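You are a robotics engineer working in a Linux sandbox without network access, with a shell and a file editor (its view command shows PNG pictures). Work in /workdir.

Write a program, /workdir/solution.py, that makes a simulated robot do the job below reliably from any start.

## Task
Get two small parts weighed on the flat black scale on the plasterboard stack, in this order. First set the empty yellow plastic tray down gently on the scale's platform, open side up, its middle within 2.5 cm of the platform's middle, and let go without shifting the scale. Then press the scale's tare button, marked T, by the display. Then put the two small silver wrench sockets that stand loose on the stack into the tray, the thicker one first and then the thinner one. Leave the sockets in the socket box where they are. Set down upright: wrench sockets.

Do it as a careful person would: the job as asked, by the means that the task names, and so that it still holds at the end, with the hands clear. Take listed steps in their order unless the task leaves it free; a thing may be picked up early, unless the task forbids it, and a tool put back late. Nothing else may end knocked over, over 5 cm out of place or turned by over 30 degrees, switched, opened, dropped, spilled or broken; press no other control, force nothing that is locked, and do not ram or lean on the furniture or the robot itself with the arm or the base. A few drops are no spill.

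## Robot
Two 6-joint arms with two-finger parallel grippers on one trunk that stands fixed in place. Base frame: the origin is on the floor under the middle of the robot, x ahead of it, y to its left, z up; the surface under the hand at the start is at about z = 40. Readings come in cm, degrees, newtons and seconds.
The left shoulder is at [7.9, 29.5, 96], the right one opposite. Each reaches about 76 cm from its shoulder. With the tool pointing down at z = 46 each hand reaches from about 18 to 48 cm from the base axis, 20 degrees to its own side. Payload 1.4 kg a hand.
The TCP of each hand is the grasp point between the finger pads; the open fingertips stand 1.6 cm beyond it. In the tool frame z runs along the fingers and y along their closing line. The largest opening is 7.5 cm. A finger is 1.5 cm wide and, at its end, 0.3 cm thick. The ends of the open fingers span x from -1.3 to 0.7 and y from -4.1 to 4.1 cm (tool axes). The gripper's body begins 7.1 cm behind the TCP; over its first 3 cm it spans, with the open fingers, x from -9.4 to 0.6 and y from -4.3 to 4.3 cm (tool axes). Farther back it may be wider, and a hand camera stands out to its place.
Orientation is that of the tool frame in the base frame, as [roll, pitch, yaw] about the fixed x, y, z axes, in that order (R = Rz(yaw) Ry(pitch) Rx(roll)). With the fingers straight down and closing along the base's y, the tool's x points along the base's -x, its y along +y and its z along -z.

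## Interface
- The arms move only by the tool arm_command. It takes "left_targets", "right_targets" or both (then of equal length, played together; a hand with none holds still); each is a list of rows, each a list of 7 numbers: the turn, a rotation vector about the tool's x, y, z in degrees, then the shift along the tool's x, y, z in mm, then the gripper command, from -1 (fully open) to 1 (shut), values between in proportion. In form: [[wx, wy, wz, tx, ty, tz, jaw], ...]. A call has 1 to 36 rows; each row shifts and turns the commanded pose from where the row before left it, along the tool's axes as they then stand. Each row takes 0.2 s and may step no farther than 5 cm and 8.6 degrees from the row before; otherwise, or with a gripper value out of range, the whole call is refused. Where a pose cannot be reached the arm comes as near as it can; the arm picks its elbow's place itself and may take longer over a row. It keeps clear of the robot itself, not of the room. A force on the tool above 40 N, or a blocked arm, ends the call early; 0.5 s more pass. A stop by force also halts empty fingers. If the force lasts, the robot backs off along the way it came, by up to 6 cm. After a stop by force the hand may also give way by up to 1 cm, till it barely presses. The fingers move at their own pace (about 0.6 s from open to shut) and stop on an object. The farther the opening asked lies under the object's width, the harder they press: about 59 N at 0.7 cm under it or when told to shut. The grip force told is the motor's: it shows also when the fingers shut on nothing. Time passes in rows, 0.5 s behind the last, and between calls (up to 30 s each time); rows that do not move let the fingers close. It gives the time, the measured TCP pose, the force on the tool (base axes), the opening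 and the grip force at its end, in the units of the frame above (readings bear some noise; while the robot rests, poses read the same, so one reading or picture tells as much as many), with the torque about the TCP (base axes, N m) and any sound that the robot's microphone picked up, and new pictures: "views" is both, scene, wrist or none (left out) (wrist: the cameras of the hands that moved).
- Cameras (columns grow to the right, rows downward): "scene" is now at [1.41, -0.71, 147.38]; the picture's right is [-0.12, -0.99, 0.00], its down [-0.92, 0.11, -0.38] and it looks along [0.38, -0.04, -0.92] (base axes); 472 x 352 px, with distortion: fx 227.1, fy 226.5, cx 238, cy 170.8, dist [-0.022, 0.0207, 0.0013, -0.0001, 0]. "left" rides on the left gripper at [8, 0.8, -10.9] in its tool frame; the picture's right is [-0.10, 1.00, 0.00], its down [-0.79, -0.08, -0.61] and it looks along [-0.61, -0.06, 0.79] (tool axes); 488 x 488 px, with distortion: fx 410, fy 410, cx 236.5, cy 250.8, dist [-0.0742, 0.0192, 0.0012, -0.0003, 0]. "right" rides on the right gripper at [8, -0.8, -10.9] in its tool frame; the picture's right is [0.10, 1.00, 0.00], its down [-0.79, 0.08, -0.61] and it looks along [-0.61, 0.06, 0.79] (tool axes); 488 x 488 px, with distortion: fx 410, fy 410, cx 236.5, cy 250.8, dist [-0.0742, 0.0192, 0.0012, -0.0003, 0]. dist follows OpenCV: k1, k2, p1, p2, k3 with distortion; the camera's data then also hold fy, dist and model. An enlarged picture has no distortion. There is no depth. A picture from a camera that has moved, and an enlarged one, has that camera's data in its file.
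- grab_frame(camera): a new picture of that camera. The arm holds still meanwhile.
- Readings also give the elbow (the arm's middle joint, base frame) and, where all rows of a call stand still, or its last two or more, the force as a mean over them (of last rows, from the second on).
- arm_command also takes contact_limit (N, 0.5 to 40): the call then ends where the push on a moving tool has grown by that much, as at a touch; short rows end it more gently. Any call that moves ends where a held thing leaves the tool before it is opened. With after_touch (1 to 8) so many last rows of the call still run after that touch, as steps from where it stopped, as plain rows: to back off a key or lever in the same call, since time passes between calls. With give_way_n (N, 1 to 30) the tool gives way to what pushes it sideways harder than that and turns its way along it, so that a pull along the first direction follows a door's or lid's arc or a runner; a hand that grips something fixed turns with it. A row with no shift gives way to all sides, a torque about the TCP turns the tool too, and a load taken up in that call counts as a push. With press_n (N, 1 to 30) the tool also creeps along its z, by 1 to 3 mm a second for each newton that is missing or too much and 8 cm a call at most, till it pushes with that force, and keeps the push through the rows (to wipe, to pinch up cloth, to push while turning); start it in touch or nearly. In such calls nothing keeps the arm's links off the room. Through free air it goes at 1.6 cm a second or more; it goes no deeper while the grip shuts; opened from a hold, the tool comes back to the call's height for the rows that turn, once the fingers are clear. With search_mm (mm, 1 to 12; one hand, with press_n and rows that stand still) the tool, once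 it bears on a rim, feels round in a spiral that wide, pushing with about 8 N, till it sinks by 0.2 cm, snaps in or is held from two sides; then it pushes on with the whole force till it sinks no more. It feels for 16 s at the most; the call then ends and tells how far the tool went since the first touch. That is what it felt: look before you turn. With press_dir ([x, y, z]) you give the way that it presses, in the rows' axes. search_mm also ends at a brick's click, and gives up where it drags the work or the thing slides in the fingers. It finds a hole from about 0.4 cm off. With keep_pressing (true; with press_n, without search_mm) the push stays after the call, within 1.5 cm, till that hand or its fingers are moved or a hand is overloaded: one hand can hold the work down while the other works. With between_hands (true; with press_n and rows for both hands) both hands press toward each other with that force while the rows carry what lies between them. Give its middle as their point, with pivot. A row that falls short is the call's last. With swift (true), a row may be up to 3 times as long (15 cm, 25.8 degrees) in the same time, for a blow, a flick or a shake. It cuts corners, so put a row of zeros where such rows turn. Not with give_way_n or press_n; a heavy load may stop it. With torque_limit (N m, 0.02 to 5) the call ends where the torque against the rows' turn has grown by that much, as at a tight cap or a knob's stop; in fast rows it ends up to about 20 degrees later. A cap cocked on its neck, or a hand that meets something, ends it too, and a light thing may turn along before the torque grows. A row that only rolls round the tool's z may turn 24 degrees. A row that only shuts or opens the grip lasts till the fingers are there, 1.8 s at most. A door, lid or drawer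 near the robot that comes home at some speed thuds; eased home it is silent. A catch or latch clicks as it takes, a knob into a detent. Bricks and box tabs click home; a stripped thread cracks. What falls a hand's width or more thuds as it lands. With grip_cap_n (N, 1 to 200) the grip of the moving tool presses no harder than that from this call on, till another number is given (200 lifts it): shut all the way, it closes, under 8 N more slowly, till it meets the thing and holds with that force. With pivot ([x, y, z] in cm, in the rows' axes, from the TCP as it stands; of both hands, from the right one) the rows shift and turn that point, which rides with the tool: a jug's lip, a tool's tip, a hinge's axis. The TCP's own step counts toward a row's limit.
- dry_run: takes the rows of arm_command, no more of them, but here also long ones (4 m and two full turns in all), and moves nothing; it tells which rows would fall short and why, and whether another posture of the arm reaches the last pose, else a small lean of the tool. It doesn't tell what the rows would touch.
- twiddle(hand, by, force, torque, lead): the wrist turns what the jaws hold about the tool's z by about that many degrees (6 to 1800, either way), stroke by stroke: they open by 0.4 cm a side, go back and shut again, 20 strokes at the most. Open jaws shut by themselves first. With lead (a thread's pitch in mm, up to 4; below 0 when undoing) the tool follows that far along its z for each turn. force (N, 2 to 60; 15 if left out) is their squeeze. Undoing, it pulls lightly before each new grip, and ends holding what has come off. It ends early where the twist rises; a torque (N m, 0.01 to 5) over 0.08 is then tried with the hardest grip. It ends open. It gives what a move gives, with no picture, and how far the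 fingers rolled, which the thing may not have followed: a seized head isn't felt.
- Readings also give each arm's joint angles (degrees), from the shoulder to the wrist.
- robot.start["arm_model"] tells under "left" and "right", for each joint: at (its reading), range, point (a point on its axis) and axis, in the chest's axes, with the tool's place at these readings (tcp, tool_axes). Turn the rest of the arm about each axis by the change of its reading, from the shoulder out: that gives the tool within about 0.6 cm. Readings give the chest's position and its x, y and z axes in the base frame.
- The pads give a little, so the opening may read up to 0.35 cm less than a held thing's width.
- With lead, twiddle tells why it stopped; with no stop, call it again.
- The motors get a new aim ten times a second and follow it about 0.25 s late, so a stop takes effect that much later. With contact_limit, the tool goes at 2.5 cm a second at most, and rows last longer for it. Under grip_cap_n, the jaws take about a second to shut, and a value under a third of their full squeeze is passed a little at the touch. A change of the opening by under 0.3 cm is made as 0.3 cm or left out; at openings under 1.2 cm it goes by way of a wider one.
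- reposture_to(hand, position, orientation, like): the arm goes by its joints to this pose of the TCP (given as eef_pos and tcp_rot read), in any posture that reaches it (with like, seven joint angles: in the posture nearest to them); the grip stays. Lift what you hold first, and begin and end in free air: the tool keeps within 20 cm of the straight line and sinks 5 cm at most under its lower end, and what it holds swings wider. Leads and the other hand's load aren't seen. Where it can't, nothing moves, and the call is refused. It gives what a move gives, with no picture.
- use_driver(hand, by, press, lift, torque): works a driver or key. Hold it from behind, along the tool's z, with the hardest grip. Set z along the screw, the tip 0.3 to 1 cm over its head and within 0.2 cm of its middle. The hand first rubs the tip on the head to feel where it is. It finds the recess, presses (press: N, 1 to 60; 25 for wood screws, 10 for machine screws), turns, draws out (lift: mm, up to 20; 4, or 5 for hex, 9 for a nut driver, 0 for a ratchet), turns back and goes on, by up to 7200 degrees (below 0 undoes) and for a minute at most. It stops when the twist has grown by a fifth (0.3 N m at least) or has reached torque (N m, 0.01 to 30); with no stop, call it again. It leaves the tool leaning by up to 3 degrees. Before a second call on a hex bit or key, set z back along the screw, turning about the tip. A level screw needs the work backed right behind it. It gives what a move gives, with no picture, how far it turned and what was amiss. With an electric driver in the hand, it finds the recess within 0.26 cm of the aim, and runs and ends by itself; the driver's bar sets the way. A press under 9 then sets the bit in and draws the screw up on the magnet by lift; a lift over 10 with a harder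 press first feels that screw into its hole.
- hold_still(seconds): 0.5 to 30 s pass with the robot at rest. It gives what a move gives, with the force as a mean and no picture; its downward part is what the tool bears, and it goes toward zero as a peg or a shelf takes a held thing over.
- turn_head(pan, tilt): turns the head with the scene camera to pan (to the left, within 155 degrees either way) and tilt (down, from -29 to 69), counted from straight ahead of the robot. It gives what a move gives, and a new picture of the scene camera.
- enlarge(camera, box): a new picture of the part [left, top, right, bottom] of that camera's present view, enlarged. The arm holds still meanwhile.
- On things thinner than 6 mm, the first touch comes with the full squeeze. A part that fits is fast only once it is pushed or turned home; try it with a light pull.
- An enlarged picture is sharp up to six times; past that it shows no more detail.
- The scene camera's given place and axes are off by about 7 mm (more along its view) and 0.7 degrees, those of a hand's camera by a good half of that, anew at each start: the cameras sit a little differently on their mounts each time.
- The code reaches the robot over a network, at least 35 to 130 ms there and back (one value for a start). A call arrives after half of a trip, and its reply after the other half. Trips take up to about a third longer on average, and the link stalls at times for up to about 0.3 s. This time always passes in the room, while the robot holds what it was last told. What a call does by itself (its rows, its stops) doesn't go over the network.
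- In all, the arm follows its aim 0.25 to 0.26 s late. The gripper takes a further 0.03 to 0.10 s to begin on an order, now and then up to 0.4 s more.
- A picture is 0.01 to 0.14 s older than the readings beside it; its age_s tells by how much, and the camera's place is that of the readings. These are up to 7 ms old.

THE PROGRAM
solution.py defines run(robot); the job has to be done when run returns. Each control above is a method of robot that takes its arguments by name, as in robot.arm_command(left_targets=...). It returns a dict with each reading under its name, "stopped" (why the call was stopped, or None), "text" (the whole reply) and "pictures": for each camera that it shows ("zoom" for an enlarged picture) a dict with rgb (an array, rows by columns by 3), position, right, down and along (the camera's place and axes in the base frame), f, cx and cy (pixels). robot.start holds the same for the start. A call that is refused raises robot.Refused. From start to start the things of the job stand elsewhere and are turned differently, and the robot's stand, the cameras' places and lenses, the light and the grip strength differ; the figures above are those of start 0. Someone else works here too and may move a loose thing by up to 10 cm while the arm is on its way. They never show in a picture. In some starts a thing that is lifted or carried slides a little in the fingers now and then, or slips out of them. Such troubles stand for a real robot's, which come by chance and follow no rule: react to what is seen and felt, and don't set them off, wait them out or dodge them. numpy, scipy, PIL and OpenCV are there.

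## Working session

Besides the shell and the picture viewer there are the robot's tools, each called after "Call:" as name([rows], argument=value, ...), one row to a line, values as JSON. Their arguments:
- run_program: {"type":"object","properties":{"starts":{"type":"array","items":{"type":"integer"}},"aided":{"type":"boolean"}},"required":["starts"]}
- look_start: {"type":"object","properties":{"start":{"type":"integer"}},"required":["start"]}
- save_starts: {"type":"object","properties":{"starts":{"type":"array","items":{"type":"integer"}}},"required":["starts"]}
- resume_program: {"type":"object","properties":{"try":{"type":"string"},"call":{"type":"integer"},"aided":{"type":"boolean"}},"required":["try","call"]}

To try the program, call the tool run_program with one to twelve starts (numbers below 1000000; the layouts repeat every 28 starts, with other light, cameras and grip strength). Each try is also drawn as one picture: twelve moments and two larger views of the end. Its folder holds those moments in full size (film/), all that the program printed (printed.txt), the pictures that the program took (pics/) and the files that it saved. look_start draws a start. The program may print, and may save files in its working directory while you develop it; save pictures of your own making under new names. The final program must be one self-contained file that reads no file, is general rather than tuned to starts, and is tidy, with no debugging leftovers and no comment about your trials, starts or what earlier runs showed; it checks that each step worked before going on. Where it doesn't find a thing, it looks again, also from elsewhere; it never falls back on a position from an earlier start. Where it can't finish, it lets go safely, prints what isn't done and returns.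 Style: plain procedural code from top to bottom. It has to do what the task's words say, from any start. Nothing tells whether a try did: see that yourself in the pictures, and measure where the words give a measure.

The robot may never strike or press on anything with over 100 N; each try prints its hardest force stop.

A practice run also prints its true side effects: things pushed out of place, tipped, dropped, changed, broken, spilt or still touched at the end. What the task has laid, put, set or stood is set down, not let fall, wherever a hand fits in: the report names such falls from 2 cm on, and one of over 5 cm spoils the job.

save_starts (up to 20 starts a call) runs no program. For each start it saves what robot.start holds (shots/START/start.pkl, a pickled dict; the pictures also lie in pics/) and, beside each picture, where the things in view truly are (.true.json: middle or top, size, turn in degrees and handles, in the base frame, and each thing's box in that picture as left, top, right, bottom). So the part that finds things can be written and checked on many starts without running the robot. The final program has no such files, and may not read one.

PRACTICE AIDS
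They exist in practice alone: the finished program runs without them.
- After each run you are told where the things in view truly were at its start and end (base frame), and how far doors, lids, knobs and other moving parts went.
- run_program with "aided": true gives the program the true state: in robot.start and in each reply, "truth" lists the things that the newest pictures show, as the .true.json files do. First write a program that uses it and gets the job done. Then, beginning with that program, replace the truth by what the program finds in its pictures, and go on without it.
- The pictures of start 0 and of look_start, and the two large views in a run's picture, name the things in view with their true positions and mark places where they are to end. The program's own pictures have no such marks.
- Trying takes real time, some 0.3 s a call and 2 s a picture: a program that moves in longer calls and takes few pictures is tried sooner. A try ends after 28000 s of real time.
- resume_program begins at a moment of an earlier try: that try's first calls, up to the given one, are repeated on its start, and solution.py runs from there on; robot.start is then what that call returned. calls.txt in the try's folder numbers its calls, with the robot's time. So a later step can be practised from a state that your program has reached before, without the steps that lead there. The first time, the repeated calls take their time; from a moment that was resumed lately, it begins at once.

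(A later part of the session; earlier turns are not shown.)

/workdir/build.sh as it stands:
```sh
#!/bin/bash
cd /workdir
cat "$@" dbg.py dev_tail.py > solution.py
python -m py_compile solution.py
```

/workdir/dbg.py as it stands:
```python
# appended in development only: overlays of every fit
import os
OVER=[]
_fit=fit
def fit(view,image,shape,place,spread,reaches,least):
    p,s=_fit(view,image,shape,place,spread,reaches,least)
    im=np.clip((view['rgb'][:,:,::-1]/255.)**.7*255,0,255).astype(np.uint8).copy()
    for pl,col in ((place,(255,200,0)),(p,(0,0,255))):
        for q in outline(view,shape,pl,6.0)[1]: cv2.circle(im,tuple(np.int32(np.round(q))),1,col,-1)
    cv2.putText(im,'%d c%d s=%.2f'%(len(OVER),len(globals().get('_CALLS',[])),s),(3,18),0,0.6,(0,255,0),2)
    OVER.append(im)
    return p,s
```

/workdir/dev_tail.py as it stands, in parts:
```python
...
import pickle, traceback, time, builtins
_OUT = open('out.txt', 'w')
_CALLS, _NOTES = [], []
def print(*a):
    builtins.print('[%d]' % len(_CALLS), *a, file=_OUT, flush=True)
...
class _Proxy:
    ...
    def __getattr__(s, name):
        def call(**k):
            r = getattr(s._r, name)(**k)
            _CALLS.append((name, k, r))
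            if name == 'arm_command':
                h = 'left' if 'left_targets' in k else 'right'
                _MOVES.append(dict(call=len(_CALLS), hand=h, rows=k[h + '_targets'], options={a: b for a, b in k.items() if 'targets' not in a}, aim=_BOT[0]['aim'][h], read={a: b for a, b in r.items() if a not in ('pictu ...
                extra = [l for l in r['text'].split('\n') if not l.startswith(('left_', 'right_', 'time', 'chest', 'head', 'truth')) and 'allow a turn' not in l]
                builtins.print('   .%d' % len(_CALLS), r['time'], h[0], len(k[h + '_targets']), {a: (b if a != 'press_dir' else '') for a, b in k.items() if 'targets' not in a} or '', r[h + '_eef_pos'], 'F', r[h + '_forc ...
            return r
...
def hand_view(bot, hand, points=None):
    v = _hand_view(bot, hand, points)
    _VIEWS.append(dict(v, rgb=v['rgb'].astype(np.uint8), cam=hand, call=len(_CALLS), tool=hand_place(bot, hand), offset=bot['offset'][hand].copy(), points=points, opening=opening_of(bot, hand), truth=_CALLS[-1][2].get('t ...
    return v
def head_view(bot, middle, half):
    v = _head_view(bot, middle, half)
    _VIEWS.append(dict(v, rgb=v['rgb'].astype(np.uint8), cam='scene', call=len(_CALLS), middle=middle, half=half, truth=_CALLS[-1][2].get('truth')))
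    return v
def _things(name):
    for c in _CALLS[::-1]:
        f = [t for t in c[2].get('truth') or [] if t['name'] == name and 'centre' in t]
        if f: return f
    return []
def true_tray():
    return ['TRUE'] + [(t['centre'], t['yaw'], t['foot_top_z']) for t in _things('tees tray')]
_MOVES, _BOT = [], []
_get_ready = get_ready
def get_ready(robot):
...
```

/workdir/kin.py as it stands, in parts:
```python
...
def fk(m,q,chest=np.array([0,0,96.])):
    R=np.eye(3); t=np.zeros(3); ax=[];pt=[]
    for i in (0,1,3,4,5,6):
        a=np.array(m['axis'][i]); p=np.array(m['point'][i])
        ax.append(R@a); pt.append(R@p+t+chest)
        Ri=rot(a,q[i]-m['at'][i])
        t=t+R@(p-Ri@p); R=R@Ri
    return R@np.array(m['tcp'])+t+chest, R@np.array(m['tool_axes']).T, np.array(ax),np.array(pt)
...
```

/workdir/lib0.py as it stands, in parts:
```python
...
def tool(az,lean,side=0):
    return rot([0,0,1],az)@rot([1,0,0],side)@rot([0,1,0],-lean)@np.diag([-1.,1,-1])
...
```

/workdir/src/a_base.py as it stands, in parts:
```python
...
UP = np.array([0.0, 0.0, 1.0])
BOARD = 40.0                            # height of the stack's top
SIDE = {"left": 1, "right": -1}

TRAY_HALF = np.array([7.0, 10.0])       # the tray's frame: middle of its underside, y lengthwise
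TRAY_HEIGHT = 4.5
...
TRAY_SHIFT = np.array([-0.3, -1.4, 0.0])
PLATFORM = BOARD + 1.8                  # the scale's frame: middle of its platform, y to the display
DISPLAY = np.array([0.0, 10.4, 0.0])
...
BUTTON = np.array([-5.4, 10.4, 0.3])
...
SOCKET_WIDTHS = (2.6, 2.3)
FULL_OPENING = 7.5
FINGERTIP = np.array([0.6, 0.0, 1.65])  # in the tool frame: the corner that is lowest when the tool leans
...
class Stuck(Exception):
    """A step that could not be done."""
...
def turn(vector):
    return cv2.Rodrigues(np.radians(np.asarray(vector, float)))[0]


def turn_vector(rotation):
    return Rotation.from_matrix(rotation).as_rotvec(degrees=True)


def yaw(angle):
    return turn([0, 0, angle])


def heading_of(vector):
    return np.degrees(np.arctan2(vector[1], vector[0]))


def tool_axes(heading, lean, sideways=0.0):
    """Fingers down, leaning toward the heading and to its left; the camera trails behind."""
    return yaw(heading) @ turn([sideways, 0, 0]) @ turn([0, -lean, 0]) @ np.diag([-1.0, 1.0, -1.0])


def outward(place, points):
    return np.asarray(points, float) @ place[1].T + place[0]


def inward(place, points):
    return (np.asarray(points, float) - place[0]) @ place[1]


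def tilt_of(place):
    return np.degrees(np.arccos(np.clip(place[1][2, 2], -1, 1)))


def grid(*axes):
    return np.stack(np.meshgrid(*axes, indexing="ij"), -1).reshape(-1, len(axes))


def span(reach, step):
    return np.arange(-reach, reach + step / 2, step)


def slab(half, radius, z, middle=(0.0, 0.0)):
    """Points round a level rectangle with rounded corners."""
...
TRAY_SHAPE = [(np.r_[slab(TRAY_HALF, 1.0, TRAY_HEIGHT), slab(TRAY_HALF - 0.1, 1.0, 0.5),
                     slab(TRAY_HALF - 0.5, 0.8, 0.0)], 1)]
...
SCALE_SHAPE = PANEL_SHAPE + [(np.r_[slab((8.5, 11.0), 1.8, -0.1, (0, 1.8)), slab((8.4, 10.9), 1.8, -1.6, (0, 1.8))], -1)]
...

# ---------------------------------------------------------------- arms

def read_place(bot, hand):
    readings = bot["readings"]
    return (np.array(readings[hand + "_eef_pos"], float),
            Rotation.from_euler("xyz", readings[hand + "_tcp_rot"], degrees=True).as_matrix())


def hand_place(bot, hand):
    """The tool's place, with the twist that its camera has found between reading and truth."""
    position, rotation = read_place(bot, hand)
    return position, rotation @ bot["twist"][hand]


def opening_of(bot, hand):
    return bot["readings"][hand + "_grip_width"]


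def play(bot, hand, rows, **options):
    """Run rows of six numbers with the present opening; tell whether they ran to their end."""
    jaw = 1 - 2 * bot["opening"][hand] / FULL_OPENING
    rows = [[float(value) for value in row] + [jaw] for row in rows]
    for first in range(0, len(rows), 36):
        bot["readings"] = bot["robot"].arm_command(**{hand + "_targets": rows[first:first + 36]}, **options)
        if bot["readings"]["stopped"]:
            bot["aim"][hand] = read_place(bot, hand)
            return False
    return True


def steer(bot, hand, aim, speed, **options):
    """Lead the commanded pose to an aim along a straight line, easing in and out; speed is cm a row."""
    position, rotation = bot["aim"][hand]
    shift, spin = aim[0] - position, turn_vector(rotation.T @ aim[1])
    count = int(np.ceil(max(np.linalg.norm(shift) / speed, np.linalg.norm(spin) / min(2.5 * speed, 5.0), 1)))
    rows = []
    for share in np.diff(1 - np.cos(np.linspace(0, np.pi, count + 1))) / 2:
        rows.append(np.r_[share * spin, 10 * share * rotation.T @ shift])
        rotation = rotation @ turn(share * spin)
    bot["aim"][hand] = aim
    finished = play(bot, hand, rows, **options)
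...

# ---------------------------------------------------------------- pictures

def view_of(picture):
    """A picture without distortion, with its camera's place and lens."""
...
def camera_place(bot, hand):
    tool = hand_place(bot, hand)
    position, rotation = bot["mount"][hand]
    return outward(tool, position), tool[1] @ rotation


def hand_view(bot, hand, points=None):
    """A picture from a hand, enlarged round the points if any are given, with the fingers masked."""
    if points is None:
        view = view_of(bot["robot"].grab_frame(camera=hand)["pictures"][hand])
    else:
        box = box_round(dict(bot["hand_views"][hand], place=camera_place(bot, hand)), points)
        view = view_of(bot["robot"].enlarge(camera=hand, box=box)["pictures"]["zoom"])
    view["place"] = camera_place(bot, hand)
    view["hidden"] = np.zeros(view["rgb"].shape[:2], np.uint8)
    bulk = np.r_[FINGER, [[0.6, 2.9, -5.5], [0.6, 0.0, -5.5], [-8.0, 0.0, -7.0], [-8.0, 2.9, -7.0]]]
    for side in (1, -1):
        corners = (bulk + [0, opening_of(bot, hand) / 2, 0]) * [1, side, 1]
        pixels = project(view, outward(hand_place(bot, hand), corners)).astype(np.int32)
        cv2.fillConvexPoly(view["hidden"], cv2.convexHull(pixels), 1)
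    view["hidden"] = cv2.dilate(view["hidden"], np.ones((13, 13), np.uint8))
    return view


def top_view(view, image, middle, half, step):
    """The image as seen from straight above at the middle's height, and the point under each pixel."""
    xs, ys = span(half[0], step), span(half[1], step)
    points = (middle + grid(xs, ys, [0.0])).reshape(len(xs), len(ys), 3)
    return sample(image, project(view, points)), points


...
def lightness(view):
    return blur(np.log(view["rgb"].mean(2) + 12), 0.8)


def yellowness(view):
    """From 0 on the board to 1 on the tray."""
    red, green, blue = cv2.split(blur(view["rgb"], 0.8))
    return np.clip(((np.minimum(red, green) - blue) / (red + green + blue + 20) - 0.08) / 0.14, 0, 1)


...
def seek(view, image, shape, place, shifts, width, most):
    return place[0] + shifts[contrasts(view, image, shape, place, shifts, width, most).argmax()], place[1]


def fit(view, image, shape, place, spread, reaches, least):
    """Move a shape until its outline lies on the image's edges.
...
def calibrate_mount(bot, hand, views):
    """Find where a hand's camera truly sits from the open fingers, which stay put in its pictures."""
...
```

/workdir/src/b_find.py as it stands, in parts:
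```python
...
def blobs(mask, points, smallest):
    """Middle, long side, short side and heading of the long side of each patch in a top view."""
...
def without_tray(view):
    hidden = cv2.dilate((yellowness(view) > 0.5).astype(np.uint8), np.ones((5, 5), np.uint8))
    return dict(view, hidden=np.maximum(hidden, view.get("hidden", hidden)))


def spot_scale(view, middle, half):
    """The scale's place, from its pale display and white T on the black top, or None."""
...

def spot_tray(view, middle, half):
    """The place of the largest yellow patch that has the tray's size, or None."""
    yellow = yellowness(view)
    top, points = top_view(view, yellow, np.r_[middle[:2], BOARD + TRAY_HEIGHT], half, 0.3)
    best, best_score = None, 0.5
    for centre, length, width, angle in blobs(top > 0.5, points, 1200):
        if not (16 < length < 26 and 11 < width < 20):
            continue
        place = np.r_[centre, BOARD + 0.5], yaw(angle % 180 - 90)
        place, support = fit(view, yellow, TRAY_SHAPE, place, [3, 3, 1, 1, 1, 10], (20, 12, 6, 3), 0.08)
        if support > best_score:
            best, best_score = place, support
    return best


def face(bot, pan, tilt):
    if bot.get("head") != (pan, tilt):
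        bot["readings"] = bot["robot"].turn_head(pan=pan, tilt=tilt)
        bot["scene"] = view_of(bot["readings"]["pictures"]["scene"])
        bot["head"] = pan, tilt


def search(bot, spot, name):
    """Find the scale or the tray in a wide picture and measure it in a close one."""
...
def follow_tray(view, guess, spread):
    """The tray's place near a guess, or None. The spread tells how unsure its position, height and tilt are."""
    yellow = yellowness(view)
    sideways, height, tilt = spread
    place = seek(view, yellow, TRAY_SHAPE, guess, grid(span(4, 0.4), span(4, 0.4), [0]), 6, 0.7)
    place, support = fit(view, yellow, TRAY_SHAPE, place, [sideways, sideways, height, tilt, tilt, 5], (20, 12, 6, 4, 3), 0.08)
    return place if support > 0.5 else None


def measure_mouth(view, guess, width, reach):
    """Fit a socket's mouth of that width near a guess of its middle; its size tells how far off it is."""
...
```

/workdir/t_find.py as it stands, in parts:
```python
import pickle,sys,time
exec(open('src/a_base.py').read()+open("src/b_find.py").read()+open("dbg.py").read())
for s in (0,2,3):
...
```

```bash
cd /workdir && cat > t_lag.py <<'E'
import pickle,sys,numpy as np
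from kin import *
np.set_printoptions(linewidth=200,suppress=True,precision=2)
for run in sys.argv[1:]:
    M,st=pickle.load(open(run+'/moves.pkl','rb'))
    prev={h:np.array(st[h+'_joint angles']) for h in ('left','right')}
    for m in M[35:]:
        h=m['hand']; mod=st['arm_model'][h]; r=m['read']; q=np.array(r[h+'_joint angles'])
        p=np.array(r[h+'_eef_pos']); R=Rot.from_euler('xyz',r[h+'_tcp_rot'],degrees=True).as_matrix()
        pp,RR,ax,pt=fk(mod,q)
        Jm=np.r_[np.cross(ax,pp-pt).T,ax.T]
        e=np.r_[m['aim'][0]-p,Rot.from_matrix(m['aim'][1]@R.T).as_rotvec()]
        lag=np.degrees(np.linalg.solve(Jm,e))
        print(h[0],'dq',' '.join('%6.1f'%v for v in (q-prev[h])[J]),' lag',' '.join('%6.2f'%v for v in lag),' e',e[:3],'fk',(pp-p), 'oor' if 'reach' in r['text'] else '')
        prev[h]=q
E
python t_lag.py runs/008_start0 | tail -34; python t_lag.py runs/008_start3 | tail -22
```

```text
r dq   -0.2    1.1   -3.8    3.6   -0.6   -2.7  lag  -0.27   0.67   0.01  -0.07  -0.16  -0.16  e [-0.44 -0.29 -0.47] fk [0.04 0.04 0.03] 
r dq   -2.0   -1.3    2.0   -2.4   -0.5    0.0  lag  -0.32  -0.89   0.28  -0.49  -0.22  -0.01  e [ 0.66 -0.02  0.61] fk [ 0.05 -0.03  0.02] 
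r dq    3.3    4.1   -1.4   -1.6    1.4    4.2  lag   0.41   0.76  -0.53   0.01   0.43   0.20  e [-0.2   0.13 -0.39] fk [-0.04  0.05 -0.02] 
r dq   -1.4   -2.9    5.5   -3.3   -0.1   -1.2  lag  -0.23  -0.68   0.14  -0.48  -0.09  -0.07  e [0.62 0.03 0.47] fk [-0.01  0.03 -0.01] 
r dq    1.1    0.2   -5.8    5.3    1.5    0.9  lag   0.35  -0.16  -0.17   0.26   0.58   0.48  e [0.13 0.17 0.14] fk [-0.08  0.   -0.03] 
r dq    1.8   -0.5    6.6   -4.5   -1.2    0.2  lag   0.21  -0.94   0.16  -0.46  -0.25  -0.08  e [0.68 0.44 0.62] fk [ 0.05 -0.02  0.  ] 
r dq   -4.0   -0.2   -1.3    1.5   -2.9   -2.2  lag  -0.14  -0.58  -0.80   1.02  -0.16  -0.20  e [0.69 0.1  0.45] fk [0.03 0.02 0.01] 
r dq    1.9    1.8   -1.9   -0.3    2.9   -0.2  lag   0.35   0.79  -0.29  -0.08   0.52   0.04  e [-0.36  0.   -0.45] fk [-0.01  0.04 -0.01] 
r dq   -2.7   -0.1    3.8   -4.6   -3.0   -0.5  lag  -0.13   0.09  -0.16  -0.14  -0.07  -0.03  e [ 0.13 -0.04 -0.01] fk [-0.02  0.02 -0.01] 
r dq    2.7   -0.7   -3.7    3.8    3.7   -0.3  lag   0.36  -0.79  -0.43   0.46   0.53  -0.23  e [0.72 0.3  0.6 ] fk [ 0.04 -0.    0.03] 
r dq   -5.4   -4.1   22.9   -3.0   -5.5   -1.8  lag  -0.17  -0.47  -0.24   0.06  -0.23  -0.28  e [0.54 0.07 0.19] fk [-0.03  0.   -0.02] 
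r dq    0.1    0.0   -1.0    1.1    0.1   -0.3  lag   0.04   0.55  -0.20  -0.02   0.36  -0.29  e [-0.22 -0.15 -0.24] fk [0.05 0.02 0.02] 
r dq   -2.0   -1.8    4.8   -3.1    0.7   -2.8  lag  -0.08  -0.79   0.16  -0.24   0.40  -0.04  e [ 0.58 -0.07  0.32] fk [-0.01 -0.    0.03] 
r dq    3.8    3.8   -8.3    5.6    0.5    5.6  lag   0.18   0.50  -0.14   0.22   0.17   0.05  e [-0.36 -0.04 -0.21] fk [ 0.03 -0.01  0.01] 
r dq   -0.7   -1.6    4.0   -2.1    0.0   -3.7  lag  -0.21  -0.76  -0.01  -0.31   0.05  -0.45  e [0.74 0.01 0.31] fk [-0.03  0.01 -0.02] 
r dq   -4.4    2.1   -3.9   -1.8   -1.8   -5.1  lag  -0.23   0.57  -0.14  -0.05  -0.08  -0.03  e [-0.3  -0.13 -0.26] fk [ 0.01  0.04 -0.  ] 
r dq    3.4   -0.6    5.6   -2.0    1.1    4.1  lag   0.34  -0.73   0.09  -0.27   0.46   0.19  e [0.6  0.14 0.29] fk [ 0.01 -0.02 -0.01] 
r dq    0.2   -0.7   -3.8    4.2    0.8    4.5  lag   0.42  -0.71  -0.13   0.30   0.56   0.44  e [0.52 0.17 0.3 ] fk [-0.02  0.   -0.02] 
r dq   -0.3    1.9   -1.1   -3.4   -3.0   -3.6  lag  -0.35   0.61  -0.09  -0.51  -0.43  -0.65  e [-0.17 -0.12 -0.26] fk [ 0.02  0.   -0.01] 
r dq   -0.4    0.0   -1.5    4.8   -0.2    3.8  lag  -0.07  -0.57  -0.56   0.72  -0.15   0.24  e [0.62 0.14 0.24] fk [-0.04 -0.01 -0.03] 
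r dq    1.4   -2.5    2.3    0.5    2.2   -2.4  lag   0.44  -0.76  -0.21   0.78   0.45  -0.28  e [0.41 0.14 0.33] fk [ 0.01 -0.    0.01] 
r dq  -14.0    8.0  -36.3    2.3   -3.5  -12.5  lag  -0.23   0.75  -0.27   0.23  -0.30  -0.21  e [-0.45 -0.11 -0.56] fk [ 0.06 -0.02  0.04] 
r dq   -0.1    0.0    0.4    0.0   -0.5    0.1  lag  -0.13   0.39   0.16   0.05  -0.01  -0.12  e [-0.45 -0.1  -0.39] fk [ 0.02  0.01 -0.  ] 
r dq    0.0    0.2   -4.7    5.0    1.0    1.8  lag  -0.03  -0.02  -0.58   0.85   0.42   0.33  e [ 0.12 -0.13  0.1 ] fk [-0.02 -0.01 -0.01] 
r dq   -1.7    1.4    1.5   -3.7   -3.2   -5.2  lag  -0.21   0.54   0.38  -0.78  -0.36  -0.40  e [-0.41 -0.08 -0.46] fk [ 0.04 -0.05  0.05] 
r dq    1.5   -0.2    5.1   -5.7    4.9    3.9  lag   0.39  -0.47   0.58  -0.73   0.41   0.15  e [0.2  0.21 0.3 ] fk [0.02 0.04 0.03] 
r dq   -1.2   -1.1   -1.1    6.3   -0.3   -0.4  lag  -0.06  -1.02  -0.56   0.61   0.00  -0.21  e [ 0.98 -0.14  0.91] fk [-0.    0.02 -0.01] 
r dq    0.9   -1.9    3.0   -1.8   -2.5    1.1  lag   0.42  -1.15   0.34  -0.42  -0.12   0.38  e [0.79 0.38 0.86] fk [0.05 0.03 0.05] 
r dq   -0.4    1.4   -5.9    3.1   -1.5   -3.3  lag  -0.16   0.68  -0.44   0.56  -0.07  -0.41  e [-0.39 -0.13 -0.49] fk [ 0.03 -0.01  0.02] 
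r dq   -0.6   -0.2    4.9   -5.0    0.6    0.2  lag  -0.18   0.07   0.41  -0.71   0.15   0.26  e [-0.11 -0.17 -0.08] fk [ 0.05 -0.03  0.03] 
r dq    2.6    1.3   -0.6   -1.3    1.0    0.3  lag   0.21   0.62  -0.51   0.22   0.22  -0.08  e [-0.16  0.11 -0.36] fk [ 0.    0.02 -0.01] 
r dq   -0.6    0.0   -1.3    1.5    1.1    0.0  lag  -0.09  -0.26  -0.35   0.61   0.50   0.14  e [ 0.23 -0.22  0.23] fk [ 0.05 -0.02  0.04] 
r dq   -0.1  -13.3   19.6   -5.3    0.0    0.1  lag  -0.02  -1.02   0.24  -0.22   0.42  -0.01  e [ 0.59 -0.16  0.72] fk [-0.01  0.04 -0.  ] 
r dq  -25.6  -36.2   21.7   47.0    0.2  -24.5  lag  -0.13  -0.81  -0.04   0.35   0.30  -0.03  e [ 0.13 -0.24  0.41] fk [ 0.06 -0.03  0.03] 
r dq   -2.2   -2.4    4.7   -2.4    0.5   -2.7  lag  -0.21  -0.46   0.34  -0.98   0.28  -0.37  e [ 0.49 -0.13  0.19] fk [-0.08 -0.02 -0.02] 
r dq    4.0    3.8   -7.6    4.4    0.3    5.2  lag  -0.08   0.70  -0.54   0.65   0.24   0.19  e [-0.32 -0.17 -0.3 ] fk [-0.03  0.    0.01] 
r dq   -0.9   -1.6    3.2   -1.0    0.0   -3.4  lag  -0.38  -0.64   0.21  -0.85   0.16  -0.62  e [ 0.7  -0.12  0.26] fk [ 0.07 -0.    0.01] 
r dq   -4.4    2.1   -3.5   -2.0   -1.3   -4.8  lag  -0.36   0.80  -0.24  -0.41  -0.46  -0.55  e [-0.24 -0.11 -0.36] fk [-0.02  0.02 -0.01] 
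r dq    3.5   -0.4    5.6   -2.7    0.8    3.5  lag   0.19  -0.83   0.07  -0.06   0.37   0.34  e [0.61 0.12 0.33] fk [0.04 0.02 0.04] 
r dq    0.1   -0.6   -4.1    4.9    0.7    4.3  lag   0.22  -0.76   0.07  -0.17   0.47   0.73  e [0.6  0.14 0.32] fk [-0.03 -0.02 -0.04] 
r dq   -0.7    1.6   -0.9   -3.7   -3.1   -3.5  lag  -0.06   0.74   0.03  -0.65  -0.29  -0.37  e [-0.34 -0.03 -0.32] fk [-0.01 -0.01  0.02] 
r dq    0.0   -0.1   -1.6    5.0   -0.2    3.9  lag  -0.11  -0.34  -0.42   0.49   0.03   0.31  e [0.43 0.04 0.14] fk [-0.06 -0.01  0.01] 
r dq    1.5   -2.2    2.3    0.9    2.2   -2.4  lag   0.25  -0.70  -0.07  -0.02   0.47  -0.19  e [0.6  0.09 0.29] fk [-0.04  0.02 -0.02] 
r dq  -14.4    8.2  -36.1    1.7   -3.4  -12.5  lag  -0.02   0.58  -0.16  -0.01  -0.31  -0.19  e [-0.31  0.07 -0.42] fk [-0.08 -0.   -0.04] 
r dq   -0.1   -0.1    0.2    0.1   -0.3    0.1  lag  -0.05   0.25   0.29  -0.13  -0.33  -0.13  e [-0.37  0.06 -0.29] fk [ 0.01 -0.06  0.01] 
r dq    0.2   -0.1   -4.5    5.2    1.0    1.8  lag   0.04   0.22  -0.73   0.57   0.37   0.55  e [ 0.18 -0.04  0.01] fk [-0.06  0.02 -0.04] 
r dq   -1.6    1.3    1.8   -4.6   -3.1   -5.0  lag  -0.20   0.83   0.05  -0.11  -0.69  -0.42  e [-0.63  0.04 -0.69] fk [-0.07  0.07 -0.  ] 
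r dq    1.6    0.1    4.7   -5.5    4.6    3.7  lag   0.18  -0.40   0.62  -0.44   0.41   0.14  e [-0.01  0.04  0.18] fk [-0.07  0.03 -0.04] 
r dq   -1.4   -0.9   -1.2    6.7   -0.2   -0.2  lag  -0.08  -1.32  -0.27   0.33  -0.12  -0.22  e [ 1.1  -0.13  1.09] fk [-0.01  0.02  0.02] 
r dq    1.2   -1.9    2.9   -1.8   -2.4    1.0  lag   0.06  -1.25   0.48  -0.46  -0.30   0.41  e [0.76 0.14 0.9 ] fk [-0.01 -0.02 -0.02] 
r dq   -0.8    1.3   -5.8    2.7   -1.7   -3.4  lag  -0.08   0.55  -0.31   0.87  -0.16  -0.44  e [-0.51 -0.03 -0.48] fk [ 0.02 -0.01  0.03] 
r dq   -0.7    0.1    5.1   -4.8    0.1    0.2  lag   0.06  -0.27   0.30  -0.49   0.61   0.39  e [ 0.16 -0.11  0.19] fk [-0.04  0.03 -0.04] 
r dq    2.8    0.7   -0.7   -0.8    1.4    0.5  lag   0.26   0.85  -0.43  -0.31   0.43  -0.03  e [-0.2   0.09 -0.49] fk [-0.05  0.04 -0.05] 
r dq   -0.6   -0.2   -1.2    1.4    1.2    0.0  lag  -0.07   0.18  -0.46   0.28   0.56   0.08  e [ 0.11 -0.22 -0.03] fk [ 0.04 -0.01  0.02] 
r dq    0.1  -12.1   18.4   -5.2    0.2    0.0  lag  -0.18  -1.12   0.38  -0.26   0.34   0.02  e [ 0.56 -0.26  0.76] fk [-0.03  0.05 -0.03] 
r dq  -25.4  -36.8   22.2   47.2    0.0  -23.7  lag  -0.48  -0.96   0.54  -0.21   0.36  -0.68  e [-0.11 -0.38  0.34] fk [ 0.04 -0.    0.02] 
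```

```bash
cd /workdir && python - <<'E'
s=open('src/a_base.py').read()
a=s.index('# ---------------------------------------------------------------- arms')
b=s.index('# ---------------------------------------------------------------- pictures')
new='''# ---------------------------------------------------------------- arms

def forward(arm, angles):
    """The tool's place at these joint angles, and how it shifts and turns with each of them."""
    frame, spins, pivots = (arm["chest"], np.eye(3)), [], []
    for axis, point, change in zip(arm["axis"], arm["point"], angles - arm["at"]):
        spins.append(frame[1] @ axis)
        pivots.append(outward(frame, point))
        turned = frame[1] @ turn(axis * change)
        frame = pivots[-1] - turned @ point, turned
    place = compose(frame, arm["tool"])
    return place, np.r_[np.cross(spins, place[0] - np.array(pivots)).T, 15 * np.transpose(spins)]


def solve(arm, place, angles):
    """Joint angles, near the given ones, that bring the tool as near as can be to a place; and the miss in cm."""
    for _ in range(25):
        (position, rotation), slopes = forward(arm, angles)
        miss = np.r_[place[0] - position, 15 * cv2.Rodrigues(place[1] @ rotation.T)[0].ravel()]
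        if np.linalg.norm(miss) < 0.01:
            break
        push = slopes.T @ miss
        slopes = slopes * ~((angles <= arm["low"]) & (push < 0) | (angles >= arm["high"]) & (push > 0))
        step = np.degrees(np.linalg.solve(slopes.T @ slopes + 0.3 * np.eye(6), slopes.T @ miss))
        angles = np.clip(angles + step / max(1, np.abs(step).max() / 25), arm["low"], arm["high"])
    return angles, np.linalg.norm(miss)


def read_place(bot, hand):
    readings = bot["readings"]
    return (np.array(readings[hand + "_eef_pos"], float),
            Rotation.from_euler("xyz", readings[hand + "_tcp_rot"], degrees=True).as_matrix())


def read_angles(bot, hand):
    return solve(bot[hand], read_place(bot, hand), np.array(bot["readings"][hand + "_joint angles"])[JOINTS])[0]


def hand_place(bot, hand):
    """The tool's place as read, put right by the error that the cameras have found."""
    return compose(read_place(bot, hand), bot[hand]["error"])


def align(bot, hand, seen, known):
    """Learn a hand's error from a thing that, going by the hand, is at seen, while it is known to be elsewhere."""
    bot[hand]["error"] = relative(read_place(bot, hand), compose(known, relative(seen, hand_place(bot, hand))))


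def as_read(bot, hand, place):
    return compose(place, relative(bot[hand]["error"], ORIGIN))


def reachable(bot, hand, place, spare):
    """Whether the hand can take this place, and also one that lies so much farther off."""
    position, rotation = as_read(bot, hand, place)
    away = position - bot[hand]["shoulder"]
    farther = position + spare * away / np.linalg.norm(away)
    return all(solve(bot[hand], (point, rotation), bot[hand]["at"])[1] < 0.05 for point in (farther, position))


def opening_of(bot, hand):
    return bot["readings"][hand + "_grip_width"]


def play(bot, hand, rows, **options):
    """Run rows of six numbers with the present opening; tell whether they ran to their end."""
    arm = bot[hand]
    rows = [[float(value) for value in row] + [1 - 2 * arm["opening"] / FULL_OPENING] for row in rows]
    for first in range(0, len(rows), 36):
        bot["readings"] = bot["robot"].arm_command(**{hand + "_targets": rows[first:first + 36]}, **options)
        if bot["readings"]["stopped"]:
            arm["command"] = read_angles(bot, hand)
            return False
    angles = read_angles(bot, hand)
    arm["command"] = angles + np.clip(arm["command"] - angles, -BACKLASH, BACKLASH)
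    return True


def move(bot, hand, place, speed=2.5, **options):
    """Go straight to a place at about so many cm a row, leading each joint by as much as it trails."""
    arm, start, angles = bot[hand], read_place(bot, hand), read_angles(bot, hand)
    shift, spin = relative(start, as_read(bot, hand, place))
    spin = turn_vector(spin)
    count = int(np.ceil(max(np.linalg.norm(shift) / speed, np.linalg.norm(spin) / min(2.5 * speed, 5.0), 2)))
    shares = (1 - np.cos(np.linspace(0, np.pi, count + 1))) / 2
    rows, commanded = [], forward(arm, arm["command"])[0]
    for share, stride in zip(shares[1:], np.diff(shares)):
        before, angles = angles, solve(arm, compose(start, (share * shift, turn(share * spin))), angles)[0]
        arm["command"] = angles + BACKLASH * np.clip((angles - before) / stride / 0.12, -1, 1)
        last, commanded = commanded, forward(arm, arm["command"])[0]
        step = relative(last, commanded)
        row = np.r_[turn_vector(step[1]), 10 * step[0]]
        parts = int(max(np.linalg.norm(row[:3]) / 8.5, np.linalg.norm(row[3:]) / 49)) + 1
        rows += [row / parts] * parts
    return play(bot, hand, rows, **options)


def nudge(bot, hand, shift, speed=1.0, **options):
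    position, rotation = hand_place(bot, hand)
    return move(bot, hand, (position + shift, rotation), speed, **options)


def grip(bot, hand, opening, **options):
    bot[hand]["opening"] = float(np.clip(opening, 0, FULL_OPENING))
    play(bot, hand, np.zeros((2, 6)), **options)
    return opening_of(bot, hand)


def feel_down(bot, hand, depth, force):
    """Sink slowly by at most that depth until the push has grown by the force; tell whether it did."""
    step = 10 * read_place(bot, hand)[1].T @ -UP * 0.08
    return not play(bot, hand, [np.r_[0, 0, 0, step]] * int(depth / 0.08), contact_limit=force)


def park(bot, hand):
    """Rise clear of everything and wait at the side, out of the head camera's way."""
    position, rotation = hand_place(bot, hand)
    if position[2] < BOARD + 16:
        nudge(bot, hand, (BOARD + 17 - position[2]) * (0.5 * UP + 0.5 * rotation[:, 2] / rotation[2, 2]), 2.0)
    move(bot, hand, (np.array([30, 45 * SIDE[hand], BOARD + 32]), tool_axes(0, 0)), 3.0)


'''
s=s[:a]+new+s[b:]
s=s.replace('''def tilt_of(place):
    return np.degrees(np.arccos(np.clip(place[1][2, 2], -1, 1)))
''','''def compose(frame, place):
    """A place that is given in a frame, in the base's terms."""
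    return outward(frame, place[0]), frame[1] @ place[1]


def relative(frame, place):
    """A place in the terms of a frame."""
    return inward(frame, place[0]), frame[1].T @ place[1]


def shifted(place, shift):
    return place[0] + shift, place[1]
''')
s=s.replace('''SIDE = {"left": 1, "right": -1}
''','''ORIGIN = np.zeros(3), np.eye(3)
SIDE = {"left": 1, "right": -1}
JOINTS = [0, 1, 3, 4, 5, 6]             # the entries of the joint readings that move
BACKLASH = np.array([0.2, 0.7, 0.3, 0.35, 0.25, 0.2])   # how far each joint trails its command
''')
s=s.replace('''    tool = hand_place(bot, hand)
    position, rotation = bot["mount"][hand]
    return outward(tool, position), tool[1] @ rotation
''','''    return compose(hand_place(bot, hand), bot[hand]["mount"])
''')
s=s.replace('bot["hand_views"][hand]','bot[hand]["view"]').replace('bot["mount"][hand]','bot[hand]["mount"]')
open('src/a_base.py','w').write(s)

s=open('src/b_find.py').read()
a=s.index('def spot_tray'); b=s.index('def face')
s=s[:a]+'''def spot_tray(view, middle, half):
    """The place of the yellow patch that has the tray's size, standing at the middle's height, or None."""
    yellow = yellowness(view)
    top, points = top_view(view, yellow, middle + TRAY_HEIGHT * UP, half, 0.3)
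    best, best_score = None, 0.5
    for centre, length, width, angle in blobs(top > 0.5, points, 1200):
        if not (16 < length < 26 and 11 < width < 20):
            continue
        place = np.r_[centre, middle[2]], yaw(angle % 180 - 90)
        place, support = fit(view, yellow, TRAY_SHAPE, place, [3, 3, 0.01, 0.01, 0.01, 10], (20, 12, 6, 3), 0.08)
        if support > best_score:
            best, best_score = place, support
    return best


'''+s[b:]
s=s.replace("    return place if support > 0.5 else None\n\n\ndef measure_mouth","    return place if support > 0.4 else None\n\n\ndef measure_mouth")
open('src/b_find.py','w').write(s)
E
cat > src/c_tray.py <<'E'


# ---------------------------------------------------------------- getting ready

def get_ready(robot):
    start = robot.start
    bot = {"robot": robot, "readings": start}
    for hand in SIDE:
        model, view = start["arm_model"][hand], view_of(start["pictures"][hand])
        arm = bot[hand] = {key: np.array(model[key], float)[JOINTS] for key in ("axis", "point", "at", "range")}
        arm["chest"] = np.array(start["chest position"], float)
        arm["shoulder"] = arm["chest"] + arm["point"][0]
        arm["tool"] = np.array(model["tcp"], float), Rotation.from_matrix(np.transpose(model["tool_axes"])).as_matrix()
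        arm["low"], arm["high"] = arm["range"].T + np.outer([1, -1], [3, 1.0, 6, 3, 3, 3])
        arm["command"], arm["opening"], arm["error"] = arm["at"], FULL_OPENING, ORIGIN
        arm["view"], arm["mount"] = view, relative(read_place(bot, hand), view["place"])
    return bot


def calibrate(bot, hand):
    """Look at the fingers against several backgrounds until both stand out."""
    views = [bot[hand]["view"]]
    for x, y, height in ((24, 22, 22), (30, 30, 22), (36, 18, 26), (22, 34, 26)):
        move(bot, hand, (np.array([x, y * SIDE[hand], BOARD + height]), tool_axes(0, 0)), 3.0)
        views.append(hand_view(bot, hand))
        shift, clearness = calibrate_mount(bot, hand, views)
        if clearness > 0.55:
            break
    if clearness > 0.25:
        bot[hand]["mount"] = shifted(bot[hand]["mount"], shift)


# ---------------------------------------------------------------- the tray

def tray_goal(scale, flipped):
    """The tray's place on the platform, a little off the middle so that the button stays free."""
    return compose(scale, (TRAY_SHIFT, yaw(180 * flipped)))


def tray_sits_well(scale, tray):
    corners = inward(scale, outward(tray, slab(TRAY_HALF, 1.0, 0.0)))
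    return np.linalg.norm(inward(scale, tray[0])[:2]) < 2.15 and corners[:, 1].max() < BUTTON[1] - 1.1


def plan_tray(bot, tray, scale):
    """Choose a hand and a pinch on one wall (in the tray's frame) with which it reaches the tray and its goal."""
    options = itertools.product(("right", "left"), (0, 180, 90, 270), (0.0, 2.0, 4.0), (20, 26, 31, 36, 41))
    options = sorted(options, key=lambda option: option[3] + 3 * option[2])
    for spare, (hand, heading, back, lean) in itertools.product((2.0, 1.0, 0.0), options):
        across = np.abs(yaw(heading).T @ np.r_[TRAY_HALF, 0])[1]
        pinch = yaw(heading) @ [-back, SIDE[hand] * (across - 0.15), TRAY_HEIGHT - 1.0], tool_axes(heading, lean)
        flipped = (scale[1] @ pinch[1])[0, 2] < 0
        places = compose(tray, pinch), compose(tray_goal(scale, flipped), pinch)
        if all(place[1][0, 2] > -0.1 and reachable(bot, hand, place, spare) for place in places):
            print('spare', spare, hand, heading, back, lean)  # DEV
            return hand, pinch, flipped
    raise Stuck("the tray lies out of reach")


def pinch_tray(bot, hand, tray, pinch):
    """Lead the fingers down either side of the wall by the hand's camera and shut them."""
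    target = compose(tray, pinch)
    ahead = yaw(heading_of(target[1][:, 2]))
    bot[hand]["opening"] = FULL_OPENING
    move(bot, hand, shifted(target, ahead @ [-8, 0, 15]))
    for stop, spread, limit in (([-8, 0, 7.5], (3, 1.5, 4), 4.0), ([-4, 0, 4.5], (1.5, 0.5, 1), 2.0), ([0, 0, 0], (1.5, 0.5, 1), 2.0)):
        if not move(bot, hand, shifted(target, ahead @ stop), 1.2):
            return False
        seen = follow_tray(hand_view(bot, hand), tray, spread)
        if seen is None or np.linalg.norm(outward(seen, pinch[0]) - target[0]) > limit:
            return False
        align(bot, hand, seen, tray)
        print('pinch', error_of(bot, hand))  # DEV
    if np.linalg.norm(hand_place(bot, hand)[0] - target[0]) > 0.6:
        move(bot, hand, target, 1.0)
    grip(bot, hand, 2.0)
    return 0.03 < grip(bot, hand, 0.0, grip_cap_n=40) < 0.9


def carry_tray(bot, hand, tray, scale, flipped):
    """Lift the pinched tray, bring it over the platform and lower it; the head camera checks each stage."""
    hold = relative(tray, hand_place(bot, hand))
    for stage, stop in enumerate((None, [0, -3, 2.2], [0, 0, 1.2], [0, 0, 0.7])):
        goal = tray_goal(scale, flipped)
        target = (np.r_[tray[0][:2], PLATFORM + 2.2], tray[1]) if stage == 0 else shifted(goal, scale[1] @ stop)
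        move(bot, hand, compose(target, hold), 1.2)
        guess = compose(hand_place(bot, hand), relative(hold, ORIGIN))
        view = head_view(bot, guess[0], 17)
        tray = follow_tray(view, guess, (3, 0.01, 0.01))
        print('tray', stage, target[0].round(2), guess[0].round(2), tray and (tray[0].round(2), turn_vector(tray[1]).round(1)), opening_of(bot, hand), true_tray())  # DEV
        if tray is None:
            return
        hold = relative(tray, hand_place(bot, hand))
        if stage == 1:
            scale = spot_scale(view, scale[0], (16, 22)) or scale
    print('felt', feel_down(bot, hand, 2.0, 3))
    view = head_view(bot, guess[0], 17)  # DEV
    print('down', goal[0].round(2), true_tray())  # DEV


def let_go(bot, hand, opening, rise):
    grip(bot, hand, opening_of(bot, hand) + 0.5)
    grip(bot, hand, opening)
    nudge(bot, hand, rise * (0.6 * UP - 0.45 * hand_place(bot, hand)[1][:, 2]))


def set_tray(bot):
    scale = search(bot, spot_scale, "scale")
    tray = search(bot, spot_tray, "tray")
    hand, pinch, flipped = plan_tray(bot, tray, scale)
    print('plan', tray[0].round(2), scale[0].round(2), true_tray())  # DEV
    held = pinch_tray(bot, hand, tray, pinch)
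    print('pinched', held, opening_of(bot, hand))  # DEV
    if held:
        carry_tray(bot, hand, tray, scale, flipped)
    let_go(bot, hand, 3.0, 7)
    park(bot, hand)
    view = head_view(bot, scale[0], 17)
    tray = follow_tray(view, tray_goal(scale, flipped), (3, 0.01, 0.01))
    scale = spot_scale(view, scale[0], (16, 22))
    print('on scale', inward(scale, tray[0]).round(2), scale[0].round(2), tray_sits_well(scale, tray), true_tray())  # DEV
    return scale, tray


# ---------------------------------------------------------------- the tare button

def plan_button(bot, scale):
    """Choose a hand and a pose (in the scale's frame) with shut fingers on the button, leaning away from the tray."""
    for spare, lean, hand in itertools.product((2.0, 1.0, 0.0), (15, 21, 27, 33), SIDE):
        heading = 0 if scale[1][0, 0] > 0 else 180
        axes = tool_axes(heading, lean, -13 if heading == 0 else 13)
        touch = BUTTON + [0, 0.1, 0] - axes @ FINGERTIP, axes
        if reachable(bot, hand, shifted(compose(scale, touch), -0.8 * UP), spare):
            print('button plan', spare, lean, hand)  # DEV
            return hand, compose(scale, touch)
    raise Stuck("the tare button lies out of reach")


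def press_tare(bot, scale, force):
    hand, touch = plan_button(bot, scale)
    bot[hand]["opening"] = 0.0
    move(bot, hand, shifted(touch, 14 * UP - 3 * touch[1][:, 2]))
    move(bot, hand, shifted(touch, 4 * UP - 4 * touch[1][:, 2]), 1.5)
    for index, height in enumerate((4.0, 2.0, 0.9, 0.7, 0.6)):
        view = without_tray(hand_view(bot, hand))
        light, seen = lightness(view), scale
        if index == 0:
            seen = seek(view, light, SCALE_SHAPE, seen, grid(span(4, 0.25), span(4, 0.25), span(1, 1)), 4, 0.5)
        spread = [2, 2, 2, 4, 4, 4] if index == 0 else [1, 1, 1, 1, 1, 1]
        seen, support = fit(view, light, SCALE_SHAPE, seen, spread, (14, 10, 6, 4, 3), 0.04)
        align(bot, hand, seen, scale)
        off = hand_place(bot, hand)[0] - touch[0]
        print('button', round(support, 2), error_of(bot, hand), 'off', off.round(2))  # DEV
        if np.linalg.norm(off[:2]) < 0.25 and off[2] < 1.3:
            break
        move(bot, hand, shifted(touch, height * UP), 0.8)
    print('felt', feel_down(bot, hand, 2.0, force))
    print('pressed', (hand_place(bot, hand)[0] - touch[0]).round(2), true_button())  # DEV
    hand_view(bot, hand)  # DEV
    nudge(bot, hand, 3 * UP)
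    nudge(bot, hand, 3 * UP - 4 * hand_place(bot, hand)[1][:, 2])
    hand_view(bot, hand)
    return hand
E
cat > src/x_collect.py <<'E'


def run(robot):
    bot = get_ready(robot)
    for hand in SIDE:
        calibrate(bot, hand)
        park(bot, hand)
    print('mount', [bot[h]['mount'][0].round(2) for h in SIDE])
    face(bot, 0, 66)
    scale, tray = set_tray(bot)
    head_view(bot, outward(scale, DISPLAY), 5)
    head_view(bot, np.array([42, 22, 41.0]), 17)
    hand = press_tare(bot, scale, 4)
    truth = robot.grab_frame(camera='scene')['truth'] + robot.start['truth']
    for width in SOCKET_WIDTHS:
        mouth = np.array([t for t in truth if t['name'] == 'wrench socket' and t['size'][0] == width][0]['centre']) + 1.3 * UP
        mouth = mouth + scale[0] - np.array([t for t in truth if t['name'] == 'mixing scale pan'][0]['top'])
        axes = tool_axes(heading_of(mouth - bot[hand]['shoulder']), 28)
        bot[hand]['opening'] = 4.2
        for d in (10, 6, 4):
            move(bot, hand, (mouth - 0.5 * UP - d * axes[:, 2], axes), 1.5)
            hand_view(bot, hand)
            hand_view(bot, hand, mouth + grid([-1.8, 1.8], [-1.8, 1.8], [-1.5, 1]))
        nudge(bot, hand, -8 * axes[:, 2] + 2 * UP)
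    park(bot, hand)
    head_view(bot, outward(scale, DISPLAY), 5)
E
python - <<'E'
s=open('/workdir/dev_tail.py').read()
s=s.replace("aim=_BOT[0]['aim'][h], ","")
s=s.replace("offset=bot['offset'][hand].copy(), ","error=bot[hand]['error'], ")
s=s.replace("_MOVES, _BOT = [], []\n","""def error_of(bot, hand):
    return 'err', bot[hand]['error'][0].round(2).tolist(), turn_vector(bot[hand]['error'][1]).round(1).tolist()
def true_button():
    return [t.get('now') for t in _things('mixing scale tare button')]
_move = move
def move(bot, hand, place, speed=2.5, **options):
    ok = _move(bot, hand, place, speed, **options)
    d = relative(place, hand_place(bot, hand))
    builtins.print('        miss', (hand_place(bot, hand)[0] - place[0]).round(2), turn_vector(d[1]).round(1), file=_OUT)
    return ok
_MOVES, _BOT = [], []
""")
s=s.replace("_OUT = open('out.txt', 'w')\n","_OUT = open('out.txt', 'w')\nnp.set_printoptions(suppress=True, linewidth=200)\n")
open('/workdir/dev_tail.py','w').write(s)
E
./build.sh src/a_base.py src/b_find.py src/c_tray.py src/x_collect.py
```

```text
(no output)
```

Call:
run_program(starts=[0], aided=true)

```text
start 0: the program ran to its end; ended at 74 s after 79 calls; force stops 0; side effects: none; picture: runs/009_start0/film.png
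truly, at the start (base frame, cm): tees tray middle [51.5, -28.3, 42.2], turned -178.0 degrees; mixing scale pan top [49.0, 3.2, 41.8], turned -178.0 degrees; mixing scale tare button middle [43.3, 13.4, 41.9], slid to -0.0 (shut 0.0, open 0.2); wrench socket middle [44.6, 21.2, 41.3], turned -104.0 degrees; tees tray top [51.5, -28.3, 40.3], turned -178.0 degrees; wrench socket middle [33.1, 24.5, 41.3], turned 109.0 degrees; mixing scale middle [49.0, 5.0, 40.9], turned -178.0 degrees; grey wire offcut middle [52.9, 37.7, 40.7]; twin and earth drum middle [44.2, 49.0, 45.5], turned -150.0 degrees
truly, at the end (base frame, cm): tees tray middle [49.2, 1.4, 44.0], turned -179.0 degrees; mixing scale pan top [49.0, 3.2, 41.8], turned -178.0 degrees; mixing scale tare button middle [43.3, 13.4, 41.9], slid to -0.0 (shut 0.0, open 0.2); wrench socket middle [44.6, 21.2, 41.3], turned -104.0 degrees; tees tray top [49.2, 1.4, 42.1], turned -179.0 degrees; wrench socket middle [33.1, 24.5, 41.3], turned 109.0 degrees; twin and earth drum middle [44.2, 49.0, 45.5], turned -150.0 degrees; grey wire offcut middle [52.9, 37.7, 40.7]; mixing scale middle [49.0, 5.0, 40.9], turned -178.0 degrees; battery pack middle [53.4, -57.9, 43.8], turned -176.0 degrees
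truly, parts that move: mixing scale tare button slides from 0 (shut) to 2 (open) mm: -0 at the start, -0 to -0 on the way, -0 at the end; bare grinder spindle turns from 0 (shut) to 360 (open) degrees: -0 at the start, -0 to -0 on the way, -0 at the end; black tool case lid turns from 0 (shut) to 105 (open) degrees: -0 at the start, -0 to -0 on the way, -0 at the end; black tool case handle turns from 0 (shut) to 90 (open) degrees: -0 at the start, -0 to -0 on the way, -0 at the end
```

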